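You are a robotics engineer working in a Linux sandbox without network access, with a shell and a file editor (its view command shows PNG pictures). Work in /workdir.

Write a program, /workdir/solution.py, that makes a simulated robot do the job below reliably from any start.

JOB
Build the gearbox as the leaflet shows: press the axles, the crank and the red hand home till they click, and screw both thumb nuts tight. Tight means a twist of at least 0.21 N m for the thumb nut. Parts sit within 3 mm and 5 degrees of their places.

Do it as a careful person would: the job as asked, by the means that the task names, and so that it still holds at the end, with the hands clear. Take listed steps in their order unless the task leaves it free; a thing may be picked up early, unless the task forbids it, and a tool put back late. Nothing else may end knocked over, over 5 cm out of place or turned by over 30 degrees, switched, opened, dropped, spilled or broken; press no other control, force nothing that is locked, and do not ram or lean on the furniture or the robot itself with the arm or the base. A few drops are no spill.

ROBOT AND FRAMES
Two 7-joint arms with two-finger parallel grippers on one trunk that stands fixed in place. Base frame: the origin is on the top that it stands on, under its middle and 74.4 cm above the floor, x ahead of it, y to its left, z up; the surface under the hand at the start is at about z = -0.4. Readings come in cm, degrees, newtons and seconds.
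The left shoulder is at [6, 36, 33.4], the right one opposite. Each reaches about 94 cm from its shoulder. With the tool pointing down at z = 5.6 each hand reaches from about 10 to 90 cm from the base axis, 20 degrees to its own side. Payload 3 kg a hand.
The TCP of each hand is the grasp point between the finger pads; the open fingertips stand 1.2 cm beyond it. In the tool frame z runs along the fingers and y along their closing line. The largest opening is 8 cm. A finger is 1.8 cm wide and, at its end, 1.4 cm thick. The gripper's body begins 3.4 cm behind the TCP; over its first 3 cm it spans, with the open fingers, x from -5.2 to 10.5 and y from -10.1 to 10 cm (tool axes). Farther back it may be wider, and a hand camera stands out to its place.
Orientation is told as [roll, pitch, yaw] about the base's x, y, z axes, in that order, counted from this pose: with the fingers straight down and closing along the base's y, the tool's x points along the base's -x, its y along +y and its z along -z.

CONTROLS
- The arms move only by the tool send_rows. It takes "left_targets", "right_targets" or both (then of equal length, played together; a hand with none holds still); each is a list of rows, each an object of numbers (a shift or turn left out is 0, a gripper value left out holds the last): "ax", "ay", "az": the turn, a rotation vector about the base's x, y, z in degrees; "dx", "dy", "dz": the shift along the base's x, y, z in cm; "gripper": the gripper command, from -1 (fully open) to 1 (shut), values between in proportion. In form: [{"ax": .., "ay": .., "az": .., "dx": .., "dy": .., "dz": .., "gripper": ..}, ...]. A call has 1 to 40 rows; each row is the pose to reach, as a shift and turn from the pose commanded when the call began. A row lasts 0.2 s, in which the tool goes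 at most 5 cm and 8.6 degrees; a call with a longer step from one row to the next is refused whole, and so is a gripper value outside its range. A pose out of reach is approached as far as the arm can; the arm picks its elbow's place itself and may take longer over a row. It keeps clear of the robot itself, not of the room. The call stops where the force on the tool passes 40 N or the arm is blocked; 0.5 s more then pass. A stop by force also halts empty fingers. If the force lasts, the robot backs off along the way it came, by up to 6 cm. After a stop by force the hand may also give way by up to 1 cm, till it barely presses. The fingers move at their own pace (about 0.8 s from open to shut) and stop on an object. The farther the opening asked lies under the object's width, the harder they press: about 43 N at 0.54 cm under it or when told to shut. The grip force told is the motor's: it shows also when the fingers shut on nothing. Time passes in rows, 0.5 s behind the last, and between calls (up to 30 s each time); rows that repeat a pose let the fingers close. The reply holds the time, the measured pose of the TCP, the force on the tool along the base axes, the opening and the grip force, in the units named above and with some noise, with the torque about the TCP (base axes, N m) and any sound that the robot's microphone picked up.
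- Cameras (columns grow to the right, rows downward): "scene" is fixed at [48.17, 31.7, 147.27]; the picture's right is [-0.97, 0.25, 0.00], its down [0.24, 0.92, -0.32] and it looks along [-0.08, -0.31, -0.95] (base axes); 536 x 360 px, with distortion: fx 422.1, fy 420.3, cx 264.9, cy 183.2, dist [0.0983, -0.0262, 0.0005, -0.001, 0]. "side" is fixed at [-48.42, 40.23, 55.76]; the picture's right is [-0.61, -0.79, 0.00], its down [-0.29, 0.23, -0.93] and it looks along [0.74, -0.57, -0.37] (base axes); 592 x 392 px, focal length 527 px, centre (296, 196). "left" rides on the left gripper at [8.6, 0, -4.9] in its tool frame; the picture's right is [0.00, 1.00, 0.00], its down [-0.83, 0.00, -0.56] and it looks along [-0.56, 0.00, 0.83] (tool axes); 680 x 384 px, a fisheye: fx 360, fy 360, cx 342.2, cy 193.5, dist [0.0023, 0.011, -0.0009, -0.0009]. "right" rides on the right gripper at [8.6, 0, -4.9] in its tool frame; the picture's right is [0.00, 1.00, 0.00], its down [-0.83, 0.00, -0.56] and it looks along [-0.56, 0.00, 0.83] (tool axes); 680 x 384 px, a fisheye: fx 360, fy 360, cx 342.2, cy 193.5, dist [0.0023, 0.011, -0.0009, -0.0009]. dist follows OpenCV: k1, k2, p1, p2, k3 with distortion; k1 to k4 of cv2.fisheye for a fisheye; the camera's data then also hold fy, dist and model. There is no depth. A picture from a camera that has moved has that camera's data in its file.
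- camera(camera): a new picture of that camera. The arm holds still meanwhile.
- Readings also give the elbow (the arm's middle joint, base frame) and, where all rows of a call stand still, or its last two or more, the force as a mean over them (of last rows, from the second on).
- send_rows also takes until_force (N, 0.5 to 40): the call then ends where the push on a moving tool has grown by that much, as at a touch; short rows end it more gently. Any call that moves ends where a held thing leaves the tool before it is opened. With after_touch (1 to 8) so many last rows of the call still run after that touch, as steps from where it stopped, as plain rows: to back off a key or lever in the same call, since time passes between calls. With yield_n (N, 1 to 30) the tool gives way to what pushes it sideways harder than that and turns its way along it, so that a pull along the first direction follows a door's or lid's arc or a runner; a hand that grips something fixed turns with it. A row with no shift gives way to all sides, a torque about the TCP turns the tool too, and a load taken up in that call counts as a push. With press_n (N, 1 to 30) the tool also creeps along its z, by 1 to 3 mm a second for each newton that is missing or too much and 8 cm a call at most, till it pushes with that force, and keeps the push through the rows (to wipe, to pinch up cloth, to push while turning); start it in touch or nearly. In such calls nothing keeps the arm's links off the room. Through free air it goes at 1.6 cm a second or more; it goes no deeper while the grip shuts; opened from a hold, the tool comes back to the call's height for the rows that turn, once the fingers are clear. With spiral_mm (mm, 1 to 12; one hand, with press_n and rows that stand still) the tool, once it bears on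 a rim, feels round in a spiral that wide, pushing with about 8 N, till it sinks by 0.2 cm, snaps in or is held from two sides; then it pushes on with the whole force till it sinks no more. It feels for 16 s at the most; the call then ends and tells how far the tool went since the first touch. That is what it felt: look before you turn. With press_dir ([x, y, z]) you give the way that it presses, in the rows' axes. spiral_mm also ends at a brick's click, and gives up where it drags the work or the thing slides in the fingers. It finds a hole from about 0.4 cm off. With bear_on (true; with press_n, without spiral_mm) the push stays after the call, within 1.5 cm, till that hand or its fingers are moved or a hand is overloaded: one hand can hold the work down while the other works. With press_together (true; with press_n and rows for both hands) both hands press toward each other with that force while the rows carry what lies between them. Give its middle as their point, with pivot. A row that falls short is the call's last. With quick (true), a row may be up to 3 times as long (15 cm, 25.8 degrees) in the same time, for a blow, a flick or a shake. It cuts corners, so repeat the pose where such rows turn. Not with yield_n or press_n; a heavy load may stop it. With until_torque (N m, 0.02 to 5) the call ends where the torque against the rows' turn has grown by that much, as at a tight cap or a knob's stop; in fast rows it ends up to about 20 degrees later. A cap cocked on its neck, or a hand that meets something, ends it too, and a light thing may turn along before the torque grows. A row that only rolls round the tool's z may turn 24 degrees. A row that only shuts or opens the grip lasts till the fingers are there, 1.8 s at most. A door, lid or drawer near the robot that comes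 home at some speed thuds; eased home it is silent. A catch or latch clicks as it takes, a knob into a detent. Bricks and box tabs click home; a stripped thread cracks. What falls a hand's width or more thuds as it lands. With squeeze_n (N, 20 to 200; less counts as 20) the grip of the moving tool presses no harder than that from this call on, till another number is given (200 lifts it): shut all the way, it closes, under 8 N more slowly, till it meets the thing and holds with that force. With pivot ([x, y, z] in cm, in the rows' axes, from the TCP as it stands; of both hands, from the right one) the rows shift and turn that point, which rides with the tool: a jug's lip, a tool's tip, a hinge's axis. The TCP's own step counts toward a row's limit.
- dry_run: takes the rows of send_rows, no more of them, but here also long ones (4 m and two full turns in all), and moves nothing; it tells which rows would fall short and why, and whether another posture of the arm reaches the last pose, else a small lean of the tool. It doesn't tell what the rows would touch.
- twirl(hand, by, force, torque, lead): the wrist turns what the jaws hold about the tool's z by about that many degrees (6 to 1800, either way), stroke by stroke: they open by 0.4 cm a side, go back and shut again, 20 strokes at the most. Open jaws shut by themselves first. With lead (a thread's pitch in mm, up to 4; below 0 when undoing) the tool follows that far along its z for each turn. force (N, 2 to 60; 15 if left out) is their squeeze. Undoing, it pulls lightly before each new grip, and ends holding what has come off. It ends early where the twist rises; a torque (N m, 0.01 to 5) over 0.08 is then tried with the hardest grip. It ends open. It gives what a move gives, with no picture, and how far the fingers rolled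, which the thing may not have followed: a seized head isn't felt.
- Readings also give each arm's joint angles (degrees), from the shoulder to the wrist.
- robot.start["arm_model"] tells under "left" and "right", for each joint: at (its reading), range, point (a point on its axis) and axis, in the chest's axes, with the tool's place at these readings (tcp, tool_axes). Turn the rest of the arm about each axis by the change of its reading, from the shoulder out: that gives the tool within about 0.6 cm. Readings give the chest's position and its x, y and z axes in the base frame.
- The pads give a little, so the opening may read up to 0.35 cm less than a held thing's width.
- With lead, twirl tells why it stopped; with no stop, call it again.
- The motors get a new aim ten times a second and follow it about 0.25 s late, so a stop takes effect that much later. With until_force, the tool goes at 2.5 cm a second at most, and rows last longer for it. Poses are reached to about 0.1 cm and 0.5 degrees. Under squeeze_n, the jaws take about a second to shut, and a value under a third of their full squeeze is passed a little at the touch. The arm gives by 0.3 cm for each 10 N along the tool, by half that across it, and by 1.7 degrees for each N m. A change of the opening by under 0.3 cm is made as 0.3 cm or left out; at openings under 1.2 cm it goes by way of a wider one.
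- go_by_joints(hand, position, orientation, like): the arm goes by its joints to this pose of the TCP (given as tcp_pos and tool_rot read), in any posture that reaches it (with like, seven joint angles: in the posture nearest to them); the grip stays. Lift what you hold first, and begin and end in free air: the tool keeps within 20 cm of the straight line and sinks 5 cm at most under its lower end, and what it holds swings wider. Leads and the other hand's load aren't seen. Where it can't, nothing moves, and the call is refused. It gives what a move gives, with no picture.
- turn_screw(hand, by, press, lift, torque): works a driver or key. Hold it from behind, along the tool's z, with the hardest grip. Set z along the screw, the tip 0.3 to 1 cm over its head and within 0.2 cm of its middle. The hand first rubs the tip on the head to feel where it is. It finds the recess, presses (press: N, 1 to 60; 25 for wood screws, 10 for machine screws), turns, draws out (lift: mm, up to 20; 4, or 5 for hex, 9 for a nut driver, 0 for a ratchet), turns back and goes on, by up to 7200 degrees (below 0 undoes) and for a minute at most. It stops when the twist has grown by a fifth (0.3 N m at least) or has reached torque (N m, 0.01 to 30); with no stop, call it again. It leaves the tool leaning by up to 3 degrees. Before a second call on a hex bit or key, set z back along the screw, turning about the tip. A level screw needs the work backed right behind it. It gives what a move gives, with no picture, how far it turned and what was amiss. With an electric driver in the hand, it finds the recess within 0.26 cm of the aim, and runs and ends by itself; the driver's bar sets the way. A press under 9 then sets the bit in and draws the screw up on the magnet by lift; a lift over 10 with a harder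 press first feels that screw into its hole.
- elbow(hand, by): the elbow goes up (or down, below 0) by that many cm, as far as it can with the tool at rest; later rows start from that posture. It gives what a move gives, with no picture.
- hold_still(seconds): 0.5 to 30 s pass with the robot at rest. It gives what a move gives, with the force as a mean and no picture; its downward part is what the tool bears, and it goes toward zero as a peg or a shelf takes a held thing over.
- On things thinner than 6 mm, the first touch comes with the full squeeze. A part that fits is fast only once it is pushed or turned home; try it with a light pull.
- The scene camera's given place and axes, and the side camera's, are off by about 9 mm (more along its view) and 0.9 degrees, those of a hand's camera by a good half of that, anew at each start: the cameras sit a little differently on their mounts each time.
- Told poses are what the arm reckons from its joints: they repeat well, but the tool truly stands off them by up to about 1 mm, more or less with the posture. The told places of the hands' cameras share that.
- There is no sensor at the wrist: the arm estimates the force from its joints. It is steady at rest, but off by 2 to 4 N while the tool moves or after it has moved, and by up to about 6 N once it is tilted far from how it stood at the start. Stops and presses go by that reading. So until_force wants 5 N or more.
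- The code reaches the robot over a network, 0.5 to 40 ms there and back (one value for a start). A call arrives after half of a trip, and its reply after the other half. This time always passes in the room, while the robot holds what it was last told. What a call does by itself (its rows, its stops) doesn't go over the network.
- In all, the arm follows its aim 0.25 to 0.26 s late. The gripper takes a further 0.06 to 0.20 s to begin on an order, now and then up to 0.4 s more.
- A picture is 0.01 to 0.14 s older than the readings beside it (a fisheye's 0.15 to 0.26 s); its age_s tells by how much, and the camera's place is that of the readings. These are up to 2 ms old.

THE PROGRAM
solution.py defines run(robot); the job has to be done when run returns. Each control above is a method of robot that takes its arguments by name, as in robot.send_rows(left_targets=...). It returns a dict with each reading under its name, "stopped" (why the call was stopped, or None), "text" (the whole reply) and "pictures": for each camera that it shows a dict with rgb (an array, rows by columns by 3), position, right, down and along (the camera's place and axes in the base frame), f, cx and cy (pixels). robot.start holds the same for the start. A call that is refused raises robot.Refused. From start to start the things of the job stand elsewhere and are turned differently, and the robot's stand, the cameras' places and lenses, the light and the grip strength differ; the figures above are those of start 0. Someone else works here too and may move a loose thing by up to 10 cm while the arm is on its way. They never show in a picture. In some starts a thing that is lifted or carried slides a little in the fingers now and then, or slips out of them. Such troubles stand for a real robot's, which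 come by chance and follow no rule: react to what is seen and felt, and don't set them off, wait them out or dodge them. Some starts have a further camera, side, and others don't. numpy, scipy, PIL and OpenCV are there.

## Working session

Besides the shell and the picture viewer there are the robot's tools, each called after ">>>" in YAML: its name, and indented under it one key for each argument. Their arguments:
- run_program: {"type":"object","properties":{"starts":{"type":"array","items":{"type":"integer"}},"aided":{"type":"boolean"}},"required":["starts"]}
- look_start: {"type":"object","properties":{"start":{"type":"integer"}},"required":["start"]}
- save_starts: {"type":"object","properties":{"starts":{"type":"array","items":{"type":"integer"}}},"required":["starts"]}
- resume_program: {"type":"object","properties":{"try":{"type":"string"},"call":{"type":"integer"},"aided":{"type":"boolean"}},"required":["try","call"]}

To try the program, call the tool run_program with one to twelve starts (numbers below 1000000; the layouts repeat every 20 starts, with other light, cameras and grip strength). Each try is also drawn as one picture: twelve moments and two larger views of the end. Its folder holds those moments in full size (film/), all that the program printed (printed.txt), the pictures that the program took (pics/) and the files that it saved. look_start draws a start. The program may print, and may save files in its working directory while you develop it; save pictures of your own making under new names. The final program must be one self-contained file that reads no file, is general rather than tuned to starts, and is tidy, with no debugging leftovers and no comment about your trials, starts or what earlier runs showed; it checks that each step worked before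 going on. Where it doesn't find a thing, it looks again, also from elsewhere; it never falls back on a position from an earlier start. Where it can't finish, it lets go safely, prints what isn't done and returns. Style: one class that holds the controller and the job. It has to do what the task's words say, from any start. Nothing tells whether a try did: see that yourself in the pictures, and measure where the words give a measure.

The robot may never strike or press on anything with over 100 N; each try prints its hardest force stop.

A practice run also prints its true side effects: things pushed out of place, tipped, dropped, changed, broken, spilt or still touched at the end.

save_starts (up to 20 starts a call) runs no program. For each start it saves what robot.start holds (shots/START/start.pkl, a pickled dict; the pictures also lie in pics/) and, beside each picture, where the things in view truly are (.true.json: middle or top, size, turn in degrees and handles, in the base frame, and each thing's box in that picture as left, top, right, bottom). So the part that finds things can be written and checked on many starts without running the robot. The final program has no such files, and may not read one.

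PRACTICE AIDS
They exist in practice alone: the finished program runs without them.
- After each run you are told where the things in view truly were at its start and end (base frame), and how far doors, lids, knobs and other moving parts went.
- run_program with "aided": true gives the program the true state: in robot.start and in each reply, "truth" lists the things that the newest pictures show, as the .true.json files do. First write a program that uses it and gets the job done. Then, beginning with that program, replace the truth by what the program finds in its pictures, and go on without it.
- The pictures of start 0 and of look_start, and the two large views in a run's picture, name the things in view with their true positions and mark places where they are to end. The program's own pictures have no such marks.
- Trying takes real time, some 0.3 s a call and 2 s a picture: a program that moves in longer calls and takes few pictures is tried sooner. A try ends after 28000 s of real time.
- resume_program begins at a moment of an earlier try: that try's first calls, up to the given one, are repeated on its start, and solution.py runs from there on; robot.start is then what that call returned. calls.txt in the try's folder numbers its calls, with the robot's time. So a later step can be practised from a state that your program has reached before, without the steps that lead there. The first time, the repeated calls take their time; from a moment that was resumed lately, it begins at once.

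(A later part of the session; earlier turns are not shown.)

```bash
cd /workdir && cat src/60_handle.py
```

```text
    # ================================================================== taking and putting down
    def balls(self, kind):
        """Balls over a part, in its own frame."""
        corners = kind.corners
        points = np.vstack([corners[::max(len(corners) // 24, 1)], *(corners[:8] * (part, 1, 1) for part in (1, 0.6, 0.2))])
        return np.c_[points, np.full(len(points), 0.6)]

    def pick(self, pickup):
        """Looks at a part from close by, takes it and lifts it."""
        hand, part, kind = pickup.hand, pickup.part, pickup.part.kind
        self.go_to([pickup])
        view = self.look(hand)
        pose = self.refit([view], kind, part.pose, (24, 14, 8, 5, 4))
        agreement = self.agreement(view, self.shape(kind, pose), pose)
        if agreement is None:
            pose = part.pose
        elif agreement < 0.3:
            raise self.Setback(f"the {part.name} is not where it was", part)
        correction = pose @ np.linalg.inv(part.pose)
        pickup.way, part.pose = correction @ np.array(pickup.way), correction @ pickup.pose
        if self.move(hand, pickup.way[1]) and self.lower(hand, pickup.way[2], 0.5, 10) < 0.35:
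            self.grip(hand, 0, squeeze_n=200)
        if not self.squeezes(hand) or abs(self.opening(hand) - pickup.width) > (0.4 if part.pose[2, 2] > 0.995 else 1):
            self.barred[hand].append(self.joints(hand))
            self.release(hand, pickup.opening, pickup.way)
            raise self.Setback(f"the fingers missed the {part.name}", part)
        held, balls = np.linalg.inv(self.tool(hand)) @ part.pose, self.balls(kind)
        held[1, 3] = pickup.held[1, 3]
        balls[:, :3] = self.apply(held, balls[:, :3])
        self.load = SimpleNamespace(hand=hand, part=part, pickup=pickup, held=held, balls=balls, width=self.opening(hand))
        self.move(hand, pickup.way[1], 0.6)
        self.move(hand, pickup.way[0])

    def release(self, hand, opening, way):
        """Opens the fingers and goes back up a way."""
        self.load = None
        self.grip(hand, opening)
        for pose in way[-2::-1]:
            self.move(hand, pose, 1.5)

    def seek(self, hand, mouth, depth=0.8):
        """Feels round a pose till the part sinks so deep into a hole or on to a pin; returns the shift that did it.

        The part may have slid in the fingers, so the highest touch tells the true level of the mouth.
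        """
        sideways, pecks, heights, level = self.heading(mouth[:3, 1]), list(self.PECKS), {}, 0.0
        self.move(hand, self.raised(mouth, self.above(hand, mouth)))
        self.lower(hand, self.raised(mouth, 1.2), 0.3)
        while pecks:
            along, across = peck = pecks.pop(0)
            aside = along * self.toward(sideways - 90) + across * self.toward(sideways)
            if heights:
                self.move(hand, self.shifted(self.raised(mouth, self.above(hand, mouth)), aside))
            self.lower(hand, self.shifted(self.raised(mouth, level - depth - 0.35), aside), 0.12)
            heights[peck] = self.above(hand, mouth)
            if heights[peck] < level - depth:
                return aside + (0, 0, level)
            level, deepest = max(heights.values()), min(heights, key=heights.get)
            if heights[deepest] < level - depth - 0.05:
                pecks.insert(0, deepest)
            self.move(hand, self.raised(self.aim[hand], 1.3))
        self.move(hand, self.raised(mouth, 3))
        raise self.Setback(f"the {self.load.part.name} did not go on", self.base)

    def put_down(self, stations):
        """Puts the carried part down at the first of some stations that the arm gets to."""
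        part = self.load.part
        station = self.go_to(stations)
        self.move(station.hand, station.way[1])
        shift = self.seek(station.hand, self.raised(station.way[2], 2.4)) if self.holders_of(station.pose) else 0
        self.lower(station.hand, self.shifted(station.way[2], shift), 0.3)
        self.release(station.hand, station.opening, station.way)
        part.pose = station.pose

    def let_go(self):
        """Puts what a hand still carries back where it was taken, or on a free spot, or else down where the hand is."""
        if not self.load:
            return
        hand, pickup = self.load.hand, self.load.pickup
        back = [] if any(self.on_pin(pickup.pose, step) for step in self.steps) else [pickup] * 2
        for stations in back, self.setdowns(pickup, self.load.held, SimpleNamespace(hand=hand, tilt=0)):
            with suppress(self.Setback):
                if self.load:
                    self.put_down(stations)
        if self.load:
            way, self.load = [self.aim[hand], self.raised(self.aim[hand], self.table + 1.3 - self.aim[hand][2, 3])], None
            self.lower(hand, way[1], 0.5)
            self.release(hand, self.opening(hand) + 1.2, way)

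    # ================================================================== fitting
    def support(self, view, shape, pose):
        """The share of a shape's outline that lies on edges of a picture, lengthwise or else crosswise."""
        camera = np.linalg.inv(pose) @ self.camera(view)
        rows = self.edges(view, shape, camera, 5)
        here, *aside = (self.project(view, rows[:, :3] + by, camera) for by in ((0, 0, 0), (0.1, 0, 0), (0, 0.1, 0)))
        weights = np.minimum(((aside - here) * rows[:, 3:5]).sum(2) ** 2, 1)
        return ((weights @ ((rows[:, 8] > 0.5) & (np.abs(rows[:, 7]) < 3)) + 12) / (weights.sum(1) + 20)).min()

    def sight_base(self, hand):
        """Corrects the base's pose by a picture from close by."""
        view, shape = self.look(hand), self.shape(self.base.kind, self.base.pose)
        if self.load:
            carried = np.linalg.inv(self.base.pose) @ self.load.part.pose
            shape["cover"] = shape.get("cover", []) + [self.apply(carried, solid)
                                                       for solid in self.solids(self.load.part.kind.shape)]
        self.base.pose[2, 3] = self.table
        pose = self.fit([view], shape, self.base.pose, (0.3, 0.3, 0.1, 0, 0, 0.7), (6, 3, 2))
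        if self.support(view, shape, pose) > 0.45:
            self.base.pose = self.raised(pose, self.table - pose[2, 3])
        elif not self.base_confirmed:
            raise self.Setback("the base is not where it was", self.base)

    def thread(self, step):
        """Brings the carried part over its hole or pin, lowers it, turning a gear till its teeth mesh, and lets go."""
        hand, part, held = self.load.hand, self.load.part, self.load.held
        station = self.go_to(self.deliveries(hand, step, held, self.blocks()))
        self.sight_base(hand)
        over, mouth, _ = self.approach(step, held, station.turn)
        shift, outward = self.seek(hand, mouth, 0.4 if step.how == "press" else 0.8), 0.1 * self.base.pose[:3, 0]
        for turn in self.MESHING if step.how == "mesh" else (0,):
            end = self.shifted(self.approach(step, held, station.turn + turn)[2], shift + bool(turn) * outward)
            if turn:
                self.move(hand, self.raised(self.aim[hand], 0.7))
                self.move(hand, self.raised(end, self.above(hand, end)))
            if self.lower(hand, end, 0.2, 11 if turn else 7) < 0.55:
                break
        for force in (12, 24) if step.how == "press" and self.above(hand, end) < 1.6 else ():
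            if force == 12 or not self.clicked:
                self.move(hand, self.raised(end, -0.9), 0.08, until_force=force)
        self.release(hand, part.kind.width + 1, [self.raised(self.aim[hand], -self.above(hand, over)), end])

    def either_hand(self, options, x):
        """Yields stations of both hands at a place along the base, where they may touch what stands there."""
        blocks, place = self.blocks(), self.apply(self.base.pose, (x, 0, 0))
        blocks = blocks[np.hypot(*(blocks[:, :2] - place[:2]).T) > 0.8]
        away = {hand: np.linalg.norm(self.tool(hand)[:3, 3] - place) / 80 for hand in self.HANDS}
        return merge(*(self.stations(hand, options, blocks) for hand in self.HANDS),
                     key=lambda station: station.cost + away[station.hand])

    def feel(self, x, top, straddle=0.0, press=False):
        """Lowers the fingertips on to a place along the base, and may press there till it clicks.

        Returns by how much they stay higher than the top that is expected.
        """
        options = []
        for yaw, tilt in product(range(0, 360, 15), self.TILTS):
            local = self.pose((x, 0, top), yaw, tilt) @ self.DOWN @ self.pose((0.8 * np.sign(tilt), 0, -1.2))
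            options.append(SimpleNamespace(way=[self.raised(self.base.pose @ local, up) for up in (4.5, 0.2)],
                                           local=local, opening=straddle, cost=abs(tilt) / 25))
        station = self.go_to(self.either_hand(options, x))
        hand = station.hand
        self.sight_base(hand)
        goal = self.base.pose @ station.local
        if self.lower(hand, self.raised(goal, 1), 0.4) < 0.2:
            self.lower(hand, self.raised(goal, -0.7), 0.1)
        high = self.above(hand, goal)
        for force in (10, 17, 24, 30, 36) if press and -0.3 < high < 1.4 else ():
            drift = (self.tool(hand) - self.aim[hand])[:3, 3] * (1, 1, 0)
            self.move(hand, self.shifted(self.raised(goal, high - self.GIVE * force), -drift), 0.1)
            high = self.above(hand, goal)
            if self.clicked:
                break
        self.move(hand, self.raised(goal, 4.5), 1.5)
        return high

    def free_turn(self, hand, poses, blocks):
        """How many of some poses the tool can go through from where it is."""
        postures = self.trace(hand, self.joints(hand), poses, self.scene(hand, blocks), self.opening(hand))
        short = re.search(r"row (\d+)", self.robot.dry_run(**self.rows(hand, poses))["text"])
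        return max(min(len(postures), int(short[1]) - 2 if short else len(poses)), 0)

    def screw(self, step, high):
        """Runs a nut that stands so high down its stud, stroke by stroke; tells whether it came tight."""
        nut = self.part("nut", self.base.pose @ self.seat(step), 1)

        def turned(tool, angle, up=0.0):
            return nut.pose @ self.pose((0, 0, max(up, 0.05)), -angle) @ np.linalg.inv(nut.pose) @ tool

        options = [grasp for tilt in self.TILTS for grasp in self.grasps(nut, tilt, 0.8)]
        for option in options:
            option.way = [self.raised(option.way[-1], 4)] + [turned(option.way[-1], angle) for angle in (0, 20, 0, -20, 0)]
            option.cost *= 3
        station = self.go_to(self.either_hand(options, step.x))
        hand, tool, blocks = station.hand, station.way[-1], self.blocks()
        blocks = blocks[np.hypot(*(blocks[:, :2] - nut.pose[:2, 3]).T) > 0.8]
        if self.lower(hand, turned(tool, 0, high), 0.5) > 0.3:
            return False
        first, last = (sign * 8 * self.free_turn(hand, [turned(tool, sign * angle, high) for angle in range(8, 121, 8)], blocks)
                       for sign in (-1, 1))

        def turn_to(angle, pace, lead=0.0, **options):
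            start = -self.heading((self.aim[hand] @ np.linalg.inv(tool))[:3, 0])
            angles = np.linspace(start, angle, int(np.clip(np.ceil(abs(angle - start) / pace), 1, 40)) + 1)[1:]
            self.follow(hand, [turned(tool, each, high - lead * (each - start) / 360) for each in angles], **options)
            return (-self.heading((self.tool(hand) @ np.linalg.inv(tool))[:3, 0]) - start) / 360

        resisted = 0
        for _ in range(150 if last - first > 20 else 0):
            turn_to(first, 8)
            turn_to(first + 4, 2)
            self.grip(hand, 0, squeeze_n=30)
            high -= self.PITCH * turn_to(first + 16, 1.5, until_torque=self.TIGHT)
            resisted = resisted + 1 if "torque" in (self.state["stopped"] or "") else 0
            high -= self.PITCH * turn_to(first + 24 if resisted else last, 8, self.PITCH, squeeze_n=20,
                                         until_torque=1.5 * self.TIGHT)
            self.grip(hand, station.opening)
            if resisted == 2 or high < -0.5:
                break
        self.move(hand, self.raised(self.aim[hand], 3.5), 1.5)
        return resisted == 2

    def settle(self, part, step):
        """Presses or screws home a part that is on its pin, as its step asks, and checks that it sits at its height."""
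        kind, seat = part.kind, self.base.pose @ self.seat(step)
        if "collar" in part.name:
            hand = min(self.HANDS, key=lambda hand: np.linalg.norm((self.tool(hand) - seat)[:3, 3]))
            seen = (self.agreement(self.look(hand), self.shape(kind, seat), seat) or 0) > 0.4
            high = 0 if seen or self.belief(self.inspect(seat[:3, 3], 3), kind, seat) > 0.35 else -9
        else:
            high = self.feel(step.x, step.home + kind.top, kind.straddle, step.how == "press")
        if step.how == "screw" and -0.3 < high < 1.5:
            if not self.screw(step, high):
                raise self.Setback("the nut did not come tight")
            high = self.feel(step.x, step.home + kind.top, kind.straddle)
        turn = self.heading((np.linalg.inv(seat) @ part.pose)[:3, 0])
        tolerance = 0.1 if step.how == "press" and not self.clicked else 0.3
        part.pose = self.raised(seat @ self.pose(yaw=turn), high if high > -tolerance else 12)
        if high < -tolerance:
            raise self.Setback(f"the {part.name} is not at its place", part)
        part.stuck = high > tolerance
        if part.stuck:
            raise self.Setback(f"the {part.name} sits {high * 10:.0f} mm high")
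        part.seat = self.seat(step, turn)

    # ================================================================== the job
    def recover(self, setback, step):
        """Empties the hand and finds again what a setback has put in doubt."""
        print(f"Setback: {setback.args[0]}.")
        things = [self.load.part] if self.load else []
        things += [thing for thing in setback.args[1:] if not (things and thing is things[0])]
        self.let_go()
        for thing in things:
            seat = self.base.pose @ self.seat(step)
            if thing is self.base:
                self.locate(thing)
                self.base_confirmed = self.apart(seat[:3, 3], (self.base.pose @ self.seat(step))[:3, 3]) < 0.3
            elif not self.on_pin(thing.pose, step):
                for holder in self.holders_of(thing.pose):
                    self.locate(holder)
                self.locate(thing, [thing.found] + [self.raised(seat, up) for up in np.arange(0, step.entry - step.home, 0.4)])

    def attempt(self, step, early=False):
        """Takes a step one move further; tells whether it is done."""
        if not self.loose(step.name):
            self.search([], [step.name], True)
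        parts = self.loose(step.name)
        if not parts:
            raise self.Setback(f"the {step.name} was not found")
        threaded = [part for part in parts if self.on_pin(part.pose, step)]
        if threaded and not threaded[0].stuck:
            self.settle(threaded[0], step)
            return True
        pickup, taker = self.plan(step, threaded or parts)
        pickup.part.found, pickup.part.stuck, self.clicked = pickup.part.pose, False, False
        self.pick(pickup)
        if taker:
            self.put_down(self.setdowns(pickup, self.load.held, taker))
        else:
            self.thread(step)
        return False

    def make_room(self, step):
        """Moves a part away that no hand would get at once the gearbox stands; tells whether none is left."""
        ways = list(product(self.TILTS, self.HANDS))
        for part in self.loose(step.name) if step.name != "axle" else ():
            later, now = self.blocks(part, True), self.blocks(part)
            if not any(self.pickups(hand, part, tilt, later) for tilt, hand in ways):
                for pickup in (pickup for tilt, hand in ways for pickup in self.pickups(hand, part, tilt, now)[:2]):
                    taker = SimpleNamespace(hand=pickup.hand, tilt=0)
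                    if next(self.setdowns(pickup, pickup.held, taker), None):
                        part.found = part.pose
                        self.pick(pickup)
                        self.put_down(self.setdowns(pickup, self.load.held, taker))
                        return False
        return True

    def persist(self, action, step):
        """Repeats an action until it is done, recovering from its setbacks."""
        self.barred, self.base_confirmed = {hand: [] for hand in self.HANDS}, False
        for _ in range(16):
            try:
                if action(step):
                    return
            except self.Setback as setback:
                self.recover(setback, step)
        raise self.Setback(f"too many tries at the {step.name}")

    def build(self):
        """Does the leaflet's steps in their order, and tells what is left if it cannot finish."""
        left = list(self.steps)
        try:
            self.survey()
            for step in self.steps:
                self.persist(self.make_room, step)
            while left:
                self.persist(self.attempt, left[0])
                left.pop(0)
            print("The gearbox is built.")
        except (self.Setback, self.robot.Refused) as trouble:
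            print(f"Stopped: {trouble.args[0]}. Not done: {', '.join(step.name for step in left)}.")
            self.let_go()
        for hand in self.HANDS:
            self.park(hand)


def run(robot):
    GearboxBuilder(robot).build()
```

```bash
cd /workdir && cat src/10_head.py src/15_things.py src/16_init.py src/18_kinds.py src/20_see.py src/22_fit.py
```

```text
"""Builds the gearbox of the leaflet with two arms and their hand cameras.

Lengths are in cm, angles in degrees and forces in N. Places are in the robot's base frame,
and a pose is a 4 x 4 matrix.
"""
import re
from contextlib import suppress
from heapq import merge
from itertools import islice, product
from types import SimpleNamespace

import cv2
import numpy as np
from scipy.sparse.csgraph import dijkstra
from scipy.spatial import ConvexHull
from scipy.spatial.transform import Rotation


class GearboxBuilder:
    """The controller (kinematics, collision checks, moves, vision) and the assembly job."""

    # ------------------------------------------------------------------ the robot
    HANDS = ("left", "right")
    SIDE = {"left": 1, "right": -1}
    DOWN = np.diag([-1.0, 1.0, -1.0, 1.0])
    # Modified Denavit-Hartenberg rows: length, sine of the twist, offset.
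    LINKS = ((0, 0, 0), (0, -1, 0), (0, 1, 31.6), (8.25, 1, 0), (-8.25, -1, 38.4), (0, 1, 0), (8.8, 1, 0))
    TOOL_LENGTH = 20.7
    JOINT_SIGN = {"left": np.array([-1, 1, -1, -1, -1, -1, -1]), "right": np.array([1, 1, 1, -1, 1, -1, 1])}
    JOINT_ZERO = np.array([0, 0, 0, 0, 0, 180, 0])
    # Balls that cover an arm: link, centre in the link's frame, radius.
    ARM = np.array([
        (0, -1, 0, -28.4, 8), (0, -7, 0, -29, 9),
        (1, 0, -7.5, 0, 6), (1, 0, -3, -6, 5.5), (1, 0, 0, -12, 6), (1, 0, 0, -18, 7.5),
        (2, 0, 0, 0, 6), (2, 0, 0, 7.5, 6), (2, 0, -7, 3, 6), (2, 0, -12, 0, 6), (2, 0, -17, 0, 6),
        (3, 0, 0, -10, 6), (3, 0, 0, -6, 5), (3, 8, 6, 0, 5.5), (3, 8, 0, 0, 5.5),
        (4, -8, 9.5, 0, 6), (4, 0, 0, 6, 5.5), (4, -8, 6, 0, 5.5), (4, -8.25, 16.4, 0, 6),
        (5, 0, 7.5, 0, 5.5), (5, 0, 4, -17, 4), (6, 0, 0, 0, 5), (6, 8.8, -1, 0, 4.8), (6, 8.8, 3.5, 0, 5.2),
        (7, 0, 0, 7, 4.8)])
    # Balls that cover the gripper's body and its camera, in the tool frame.
    PALM = np.array(
        [(0, y, -5.7, 2.3) for y in range(-8, 9, 2)] + [(0, y, -9.5, 3.0) for y in (-7.4, -3.7, 0, 3.7, 7.4)]
        + [(x, y, -4.4, 1.0) for x in (-1, 1) for y in (-9.2, 9.2)]
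        + [(0, -6.5, -13, 2.8), (0, 6.5, -13, 2.8), (9.0, 0, -7.0, 2.0), (5.5, 0, -7.5, 1.5), (-3.5, 0, -7.2, 2.2)]
        + [(x, y, z, 0.7) for x, z in ((8.75, -5.05), (-4.7, -5.05)) for y in (-1.2, 1.2)])
    # The robot keeps its grippers out of a drum round each arm's foot: its radius, its bottom and its top.
    DRUM = (10.42, 3.0, 14.5)
    MAST = np.array(
        [(0, 0, 1, 6.2), (0, 0, 5, 6.0)] + [(x, y, 11.2, 2.2) for x in (3.5, 6.8) for y in (-1.5, 1.5)]
        + [(-4.5, 0, 11.5, 3.5), (-9.5, 0, 12, 4.5)] + [(-0.21 * z, 0, 12 + z, 3.0) for z in range(0, 90, 4)])
    # Corners of a generous hull round one finger, from its pad outward.
    FINGER = np.array([(x, y, z) for x in (-1.4, 1.4) for y, z in ((-0.2, 1.6), (1.9, 1.6), (-0.2, -3.4), (3.6, -3.4))])
    # The corner of each open finger that faces the camera, and the middle of the pads along the tool.
    TIPS = {"neutral": [np.array([(0.87, 4.05 * side, 0.93), (0.87, 5.45 * side, 0.93), (0.87, 5.45 * side, -0.55)])
                        for side in (1, -1)]}
    CAMERA = (8.6, 0, -4.9)
    PAD = 0.35
    GIVE = 0.03
    MOST_STRAIN = 4.0
    # Leans of the tool about the fingers' closing line; at those over zero the camera is on the upper side.
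    TILTS = (0, 20, -20, 32, -32, 41, -41, 50, 56)

    # ------------------------------------------------------------------ the things
    # A colour is where all its rows are positive. A row weighs log(R/G), log(G/B) and log brightness,
    # each taken relative to the table's wood, and adds a constant.
    COLOURS = {
        "any": ((0, 0, 0, 1),),
        "wood": ((1, 0, 0, .06), (-1, 0, 0, .06), (0, 1, 0, .1), (0, -1, 0, .1)),
        "beech": ((1, .2, 0, -.052), (-1, 0, 0, .2), (-1, .6, 0, .075), (0, -1, -.15, .27)),
        "grey": ((-.5, -.85, 0, -.17), (0, 1, 0, .55), (1, -.6, 0, .2), (-1, .6, 0, .09), (0, 0, .3, .3)),
        "neutral": ((-.5, -.85, 0, -.1), (0, 1, 0, .55)),
        "steel": ((-.5, -.85, 0, -.14), (0, 1, 0, .55)),
        "blue": ((0, -1, 0, -.5),),
        "green": ((-1, .6, 0, -.3),),
        "orange": ((1, -.17, 0, -.22), (-.4, 1, 0, .2), (.6, .5, .1, -.15)),
        "red": ((1, -.6, 0, -.48), (.4, -1, 0, -.2)),
        "brass": ((0, 1, .15, -.27), (-1, .17, 0, .2), (1, 0, 0, .2)),
        "brown": ((1, -.6, 0, -.085), (-1, .6, 0, .35), (0, 0, -.3, -.04), (-1, 0, 0, .36)),
        "black": ((0, -.3, -.3, -.35), (1, -.6, 0, .2), (-1, .6, 0, .12), (0, 1, 0, .6), (0, -1, 0, .3))}
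    COLOURS["white"] = COLOURS["grey"]
    FOOT_PLATE = 0.2
    PLATE = 2.0
    HOLES = (-8.175, -2.725, 2.725, 8.175)
    STUDS = (-14.48, 14.48)
    STUD_TOP = 10.8
    SLOTS = (-6, -2, 2, 6)
    # The studs' pitch, and the twist in N m that a nut has to resist: 0.21 and a margin for the reading.
    PITCH, TIGHT = 0.125, 0.3
    # Where a hole is felt for, in turn: along the fingers' pads, where a part may be off most, and across them.
    PECKS = ((0, 0), (0.2, 0), (-0.2, 0), (0, 0.18), (0, -0.18), (0.4, 0), (-0.4, 0),
             (0.25, 0.2), (-0.25, -0.2), (0.25, -0.2), (-0.25, 0.2), (0.6, 0), (-0.6, 0))
    # Turns at which a wheel is tried, ever finer, over the pitch of its 24 teeth.
    MESHING = (0, 7.5, -3.75, 3.75, -5.6, -1.9, 1.9, 5.6)
    # The map of the table has cells of 1 cm and reaches this far each way from the robot.
    MAP = 130
    # The leaflet leans back from its lower edge by at least this slope, and is no higher than this.
    LEAN, LEAFLET_TOP = 0.4, 28.5
    # The leaflet's steps: the part, its place along the base, the height of its foot over the table
    # where it meets its hole or pin and where it is home, and how it goes on.
    STEPS = (
        [("axle", x, 2.0, 0.8, "press") for x in HOLES]
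        + [(f"{size} collar", x, 8.1, 2.0, "slide") for size, x in zip(("short", "short", "medium", "tall"), HOLES)]
        + [("pinion", HOLES[0], 8.1, 3.0, "slide"), ("white gear", HOLES[1], 8.1, 3.0, "mesh"),
           ("blue gear", HOLES[2], 8.1, 4.1, "mesh"), ("green gear", HOLES[3], 8.1, 5.2, "mesh")]
        + [("sleeve", x, 10.8, 2.0, "slide") for x in STUDS]
        + [("bridge", 0.0, 10.8, 7.35, "slide"), ("ring", HOLES[3], 10.5, 8.35, "slide")]
        + [("nut", x, 10.8, 8.35, "screw") for x in STUDS]
        + [("crank", HOLES[0], 9.9, 8.87, "press"), ("red hand", HOLES[3], 10.5, 9.52, "press")])

    class Setback(Exception):
        """A try did not work out: what went wrong, and the things that have to be looked for."""

    def __init__(self, robot):
        self.robot, self.state = robot, robot.start
        self.random = np.random.default_rng(0)
        model = robot.start["arm_model"]
        self.shoulder = {hand: np.add(robot.start["chest position"], model[hand]["point"][0]) for hand in self.HANDS}
        self.limits = {hand: np.array(model[hand]["range"]) for hand in self.HANDS}
        self.seating = {hand: np.eye(4) for hand in self.HANDS}
        self.aim = {hand: self.tool(hand) for hand in self.HANDS}
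        self.barred = {hand: [] for hand in self.HANDS}
        self.tints = {hand: [] for hand in self.HANDS}
        self.kinds = self.catalogue()
        self.parts, self.base, self.load = [], None, None
        self.clicked = self.base_confirmed = False
        self.steps = [SimpleNamespace(name=name, x=x, entry=entry, home=home, how=how)
                      for name, x, entry, home, how in self.STEPS]
        self.table = -0.5
        self.wood = np.zeros((2 * self.MAP, 2 * self.MAP), np.uint8)
        self.margin = np.full(self.wood.shape, -99.0)
        self.free = np.array([(self.shoulder[hand] + 14 * self.toward(angle) - (back, 0, 0))[:2]
                              for hand in self.HANDS for angle in range(0, 360, 45) for back in (0, 20)])
        self.walls = self.backward = None
        for hand in self.HANDS:
            self.widen_room(self.robot_balls(hand, self.joints(hand))[:, :2])

    # ================================================================== the kit
    def catalogue(self):
        """Every kind of thing: its coloured solids (z is its axis, 0 its foot) and the ways it can lie."""
        cylinder, box = self.cylinder, self.box

        def kind(count, shape, hold=(0, 0), rests=((0, 0),), falls=(), **traits):
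            corners = np.vstack([np.vstack(solids) for solids in shape.values()])
            colour, solids = next(iter(shape.items()))
            cue = np.vstack(solids)

            def resting(pitch, roll=0):
                pose = self.pose(pitch=pitch, roll=roll)
                return self.raised(pose, -self.apply(pose, corners)[:, 2].min() * bool(pitch or roll))

            return SimpleNamespace(**{**dict(
                count=count, shape=shape, grip=hold[0], width=hold[1], corners=corners, colour=colour,
                height=corners[:, 2].max(), top=corners[np.hypot(*corners.T[:2]) < 2.5, 2].max(initial=0), length=np.ptp(cue, axis=0).max(),
                rests=[resting(*angles) for angles in rests], falls=[resting(*np.atleast_1d(angles)) for angles in falls],
                middle=(solids[0].mean(0) + (cue.min(0) + cue.max(0)) / 2) / 2,
                area=ConvexHull(cue, qhull_options="QJ").area / 4,
                turns=1, shifts=(0,), skews=range(-75, 91, 15), mirror=0.0, ends=1, sway=35, straddle=0.0), **traits})

        def turned(colour, *steps):
            return {colour: [cylinder(radius, 0, top) for radius, top in steps]}

        label = box((9.5, 15.5), (-4.7, -2.9), (self.PLATE + 0.04,))
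        pointer = np.array([(x, y, z) for x, y in ((0.9, 0.4), (0.9, -0.4), (2.35, 0)) for z in (0, 0.45)])
        bearings = [cylinder(0.97 if 5 < abs(x) < 10 else 0.46, 1, 1, x) for x in self.HOLES + self.STUDS]
        return {
            "base": kind(1, {"green": [label], "orange": [label * (-1, 1, 1)],
                             "grey": [box((-16.5, 16.5), (-5, 5), (self.PLATE,))],
                             "any": [cylinder(0.43, self.PLATE, self.PLATE, x) for x in self.HOLES]}, turns=2),
            "holder": kind(1, {"beech": [box((-8.5, 8.5), (-2.5, 2.5), (0, 3))]}, turns=2),
            "axle": kind(4, turned("steel", (0.39, 7.45)), (5.8, 0.8), falls=(90,), mirror=7.45, ends=2, sway=-1),
            "short collar": kind(2, turned("brass", (0.9, 1.0)), (1.0, 1.8), falls=(90,), ends=2),
            "medium collar": kind(1, turned("brass", (0.9, 2.1)), (1.5, 1.8), falls=(90,), ends=2, sway=24),
            "tall collar": kind(1, turned("brass", (0.9, 3.2)), (2.5, 1.8), falls=(90,), ends=2, sway=16),
            "pinion": kind(1, turned("orange", (1.85, 1), (0.9, 5.6), (0.5, 6.85)), (4.6, 1.8), falls=(103,), sway=24),
            "white gear": kind(1, turned("white", (3.55, 1), (1.05, 4.3)), (3.4, 2.1), falls=(130,), straddle=1.3),
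            "blue gear": kind(1, turned("blue", (3.55, 1), (1.05, 3.2)), (3.1, 2.1), falls=(141,), straddle=1.3),
            "green gear": kind(1, turned("green", (3.55, 1), (0.9, 4.05), (0.5, 5.3)), (3.1, 1.8), falls=(127,)),
            "sleeve": kind(2, turned("black", (1.1, 5.35)), (4.7, 2.2), falls=(90,), ends=2, sway=12, straddle=1.3),
            "bridge": kind(1, {"brown": [box((-16.45, 16.45), (-1.58, 1.58), (0, 1))], "any": bearings}, (1.0, 3.2),
                           turns=2, shifts=(0, 3, -3, 6, -6), skews=(0,)),
            "ring": kind(1, turned("brass", (2.5, 0.9)), (1.0, 5.0), straddle=2.6),
            "nut": kind(2, {"brass": [cylinder(1.48, 0.5, 1.6), cylinder(0.7, 0, 0.6)]}, (1.2, 3.0),
                        falls=(90, 180), sway=20, straddle=1.3),
            "crank": kind(1, {"orange": [cylinder(1.1, 0, 1.6), box((0, 3.92), (-0.65, 0.65), (0, 0.6))],
                              "black": [cylinder(0.57, 0.6, 2.8, 3.33)]}, (1.6, 2.2), ((6.5, 90), (6.5, -90), (0, 0)),
                          turns=8, skews=range(-45, 46, 15)),
            "red hand": kind(1, {"red": [cylinder(1.1, 0, 1.6), pointer]}, (1.45, 2.2),
                             falls=((28, 90), (28, -90), (0, 180)), turns=12)}

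    # ================================================================== pictures
    def view(self, hand, picture, tool, opening):
        """A picture with its camera's told pose, and its colours measured against the table's wood."""
        rgb = picture["rgb"]
        told = np.eye(4)
        told[:3] = np.transpose([picture[key] for key in ("right", "down", "along", "position")])
        lens = np.array([[picture["f"], 0, picture["cx"]], [0, picture["fy"], picture["cy"]], [0, 0, 1]])
        view = SimpleNamespace(hand=hand, tool=tool, told=told, lens=lens, dist=np.array(picture["dist"], float),
                               rgb=rgb, masks={},
                               border=np.pad(np.zeros(np.subtract(rgb.shape[:2], 8), np.uint8), 4, constant_values=1))
        view.hidden = view.border.copy()
        for side in (1, -1):
            finger = self.apply(tool, (self.FINGER + (0, opening / 2, 0)) * (1, side, 1))
            cv2.fillConvexPoly(view.hidden, cv2.convexHull(self.project(view, finger).astype(np.int32)), 1)
        logs = np.log(cv2.GaussianBlur(rgb.astype(np.float32), (0, 0), 0.8) + 4)
        tint = np.dstack([logs[..., :2] - logs[..., 1:], logs.mean(2)])
        view.tint = (tint - self.wood_tint(view, tint)).astype(np.float32)
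        return view

    def wood_tint(self, view, tint):
        """How the table looks in a picture: at first its commonest warm colour just ahead of the robot."""
        pixels = np.argwhere(view.hidden[::4, ::4] == 0) * 4
        samples, known = tint[tuple(pixels.T)], self.tints[view.hand]
        if known:
            wood, radii = np.median(known, 0), (0.08, 0.06)
        else:
            wood, radii = np.array([0.21, 0.39, 4.4]), (0.2, 0.14, 0.1, 0.06)
            distance = np.linalg.norm(self.cast(view, pixels[:, ::-1], self.table) - (30, 0, 0), axis=1)
            samples = samples[distance < np.quantile(distance, 0.2)]
        for radius in radii:
            near = np.linalg.norm(samples[:, :2] - wood[:2], axis=1) < radius
            if near.sum() > 100:
                wood = np.median(samples[near], 0)
        known.append(wood)
        return wood

    def mask(self, view, colour):
        """The pixels of a colour.

        Two are told from the grey base by their pattern: steel is a narrow band, and white is nowhere wide and smooth.
        """
        if colour not in view.masks:
            rows = np.array(self.COLOURS[colour], np.float32)
            mask = (rows[:, :3] @ view.tint.reshape(-1, 3).T + rows[:, 3:] > 0).all(0).reshape(view.tint.shape[:2])
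            if colour == "steel":
                layers = cv2.medianBlur(np.dstack([mask, view.tint[..., 2], mask]), 5)
                narrow = cv2.morphologyEx(layers, cv2.MORPH_TOPHAT, np.ones((35, 35))).max(2) > 0.16
                mask &= cv2.morphologyEx(narrow.astype(np.uint8), cv2.MORPH_CLOSE, np.ones((5, 5))) > 0
            if colour == "white":
                light = cv2.GaussianBlur(view.tint[..., 2], (0, 0), 1.3)
                smooth = (mask & (cv2.morphologyEx(light, cv2.MORPH_GRADIENT, np.ones((3, 3))) < 0.06)).astype(np.uint8)
                wide = cv2.distanceTransform(cv2.medianBlur(smooth, 5), cv2.DIST_L2, 3) > 14
                mask &= cv2.distanceTransform((~wide).astype(np.uint8), cv2.DIST_L2, 3) > 18
                mask &= cv2.dilate(cv2.erode(mask.astype(np.uint8), np.ones((11, 11))), np.ones((25, 25))) > 0
            view.masks[colour] = mask.astype(np.uint8)
        return view.masks[colour]

    def camera(self, view):
        """Where the camera truly was: its told pose, corrected by how it sits on its mount."""
        return view.told @ self.seating[view.hand]

    def project(self, view, points, camera=None):
        camera = self.camera(view) if camera is None else camera
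        local = (np.reshape(points, (-1, 3)) - camera[:3, 3]) @ camera[:3, :3]
        off_axis = np.hypot(local[:, 0], local[:, 1]) + 1e-9
        angle = np.minimum(np.arctan2(off_axis, local[:, 2]), 1.6)
        bent = angle * np.polyval(np.r_[view.dist[::-1], 1], angle ** 2)
        return local[:, :2] * (bent / off_axis)[:, None] * view.lens.diagonal()[:2] + view.lens[:2, 2]

    def rays(self, view, pixels):
        flat = cv2.fisheye.undistortPoints(np.reshape(pixels, (-1, 1, 2)).astype(float), view.lens, view.dist)
        rays = np.c_[flat[:, 0], np.ones(len(flat))] @ self.camera(view)[:3, :3].T
        return rays / np.linalg.norm(rays, axis=1)[:, None]

    def cast(self, view, pixels, height):
        """Where the pixels' rays meet a level plane."""
        eye, rays = self.camera(view)[:3, 3], self.rays(view, pixels)
        return eye + rays * (height - eye[2]) / np.minimum(rays[:, 2:], -1e-3)

    @staticmethod
    def sample(image, pixels):
        """Values of an image at a grid of pixels."""
        return cv2.remap(image, pixels.astype(np.float32), None, cv2.INTER_LINEAR, borderMode=cv2.BORDER_REPLICATE)

    # ================================================================== outlines
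    @staticmethod
    def cylinder(radius, low, high, x=0.0, corners=32):
        turn = np.linspace(0, 2 * np.pi, corners, endpoint=False)
        return np.array([(x + radius * np.cos(a), radius * np.sin(a), z) for z in {low, high} for a in turn])

    @staticmethod
    def box(xs, ys, zs):
        return np.array(list(product(xs, ys, zs)), float)

    @staticmethod
    def solids(shape, but="any"):
        return [solid for colour, solids in shape.items() for solid in solids if colour not in (but, "any")]

    @staticmethod
    def contour(solid, eye):
        """The corners round a convex solid's silhouette, and the directions in which an eye sees them."""
        sight = (solid - eye) / np.linalg.norm(solid - eye, axis=1)[:, None]
        axis = sight.mean(0)
        across = np.cross(axis, (0.6, 0.8, 0.3))
        flat = sight @ np.transpose([across, np.cross(axis, across)]) / np.maximum(sight @ axis, 0.02)[:, None]
        order = cv2.convexHull((400 * flat).astype(np.float32), returnPoints=False)[:, 0]
        order = np.r_[order, order[0]]
        return solid[order], sight[order]

    def outline(self, view, solids, camera, covers=()):
        """Points on the joint outline of convex solids that no higher cover hides, their pixels and outward normals."""
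        eye = camera[:3, 3]
        rings = [self.contour(solid, eye) for solid in (*solids, *covers)]
        cones = [np.cross(sight[:-1], sight[1:]).T for _, sight in rings]
        tops = [np.inf] * len(solids) + [cover[:, 2].max() - 0.1 for cover in covers]
        points, ahead = [], []
        for (corners, sight), own in zip(rings[:len(solids)], cones):
            run = np.r_[0, np.linalg.norm(np.diff(sight, axis=0), axis=1).cumsum()] * view.lens[0, 0]
            stops = np.arange(0.5, run[-1] - 0.2, max(1.5, run[-1] / 240))
            here, onward = (np.transpose([np.interp(at, run, column) for column in corners.T])
                            for at in (stops, stops + 0.2))
            free = np.ones(len(here), bool)
            for cone, top in zip(cones, tops):
                if cone is not own:
                    free &= (((here - eye) @ cone).min(1) < 1e-9) | (here[:, 2] > top)
            points.append(here[free])
            ahead.append(onward[free])
        points = np.vstack(points)
        pixels = self.project(view, points, camera)
        along = self.project(view, np.vstack(ahead), camera) - pixels
        return points, pixels, along[:, ::-1] * (1, -1) / (np.linalg.norm(along, axis=1)[:, None] + 1e-12)

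    def in_sight(self, view, pixels):
        height, width = view.hidden.shape
        column, row = np.clip(pixels, 0, (width - 1, height - 1)).astype(int).T
        return view.hidden[row, column] == 0

    def edges(self, view, shape, camera, reach):
        """Looks across a shape's outline, so many pixels each way, for the edge of its colour.

        Returns rows of point (3), normal (2), pixel of the edge (2), its offset and its strength.
        """
        found = [np.zeros((0, 9))]
        steps = np.arange(-reach - 3, reach + 3.1, 0.5)
        for colour in (colour for colour in shape if colour != "cover"):
            points, pixels, normals = self.outline(view, shape[colour], camera, self.solids(shape, colour))
            seen = self.in_sight(view, pixels)
            if not seen.any():
                continue
            points, pixels, normals = points[seen], pixels[seen], normals[seen]
            lines = pixels[:, None] + steps[:, None] * normals[:, None]
            member = self.sample(self.mask(view, colour), lines).cumsum(1, dtype=float) / 6
            inner, outer = member[:, 6:-6] - member[:, :-12], member[:, 12:] - member[:, 6:-6]
            profile = self.sample(view.rgb, lines).astype(float)
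            slope = np.linalg.norm(profile[:, 4:] - profile[:, :-4], axis=2)[:, 4:-4]
            contrast = slope / (np.linalg.norm(profile, axis=2).mean(1, keepdims=True) + 30)
            strength = inner - outer + inner * np.minimum(contrast / 0.2, 1)
            middle = steps[6:-6]
            best = (strength - 0.4 * np.abs(middle) / reach).argmax(1)
            weight = (slope ** 2 + 1) * np.maximum(1 - ((middle - middle[best, None]) / 2.5) ** 2, 0)
            offset = weight @ middle / weight.sum(1)
            found.append(np.c_[points, normals, pixels + offset[:, None] * normals, offset,
                               strength[np.arange(len(best)), best]])
        return np.vstack(found)

    def adjust(self, views, shapes, cameras, spread, reaches):
        """Finds the values for which cameras(values), each in its shape's frame, see the outlines in place."""
        spread = np.array(spread, float)
        values, nudges = np.zeros(len(spread)), np.diag(spread)[spread > 0]
        for reach in reaches:
            matches = [self.edges(*each, reach) for each in zip(views, shapes, cameras(values))]
            matches = [rows[rows[:, 8] > 0.5] for rows in matches]

            def misses(trial):
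                return np.concatenate([((self.project(view, rows[:, :3], camera) - rows[:, 5:7]) * rows[:, 3:5]).sum(1)
                                       for view, camera, rows in zip(views, cameras(trial), matches)])

            miss = misses(values)
            slopes = np.array([(misses(values + nudge / 1000) - miss) * 1000 for nudge in nudges])
            step, so_far = np.zeros(len(nudges)), values[spread > 0] / spread[spread > 0]
            for scale in np.array([1, 0.5, 0.25, 0.25]) * reach:
                weighted = slopes * 0.1 / (1 + ((miss + step @ slopes) / scale) ** 2)
                step = -np.linalg.solve(weighted @ slopes.T + np.eye(len(step)), weighted @ miss + so_far)
            values = values + step @ nudges
        return values

    @staticmethod
    def nudged(pose, by):
        """A pose shifted by the first three values and turned about its own origin by the last three."""
        moved = pose.copy()
        moved[:3, :3] = cv2.Rodrigues(np.radians(by[3:6]))[0] @ pose[:3, :3]
        moved[:3, 3] += by[:3]
        return moved

    def fit(self, views, shape, pose, spread, reaches=(9, 5, 3)):
        """Moves a shape, by about the given spreads (three shifts, three turns), onto its outline in the views."""
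        cameras = np.array([self.camera(view) for view in views])
        return self.nudged(pose, self.adjust(
            views, [shape] * len(views), lambda by: np.linalg.inv(self.nudged(pose, by)) @ cameras, spread, reaches))
```

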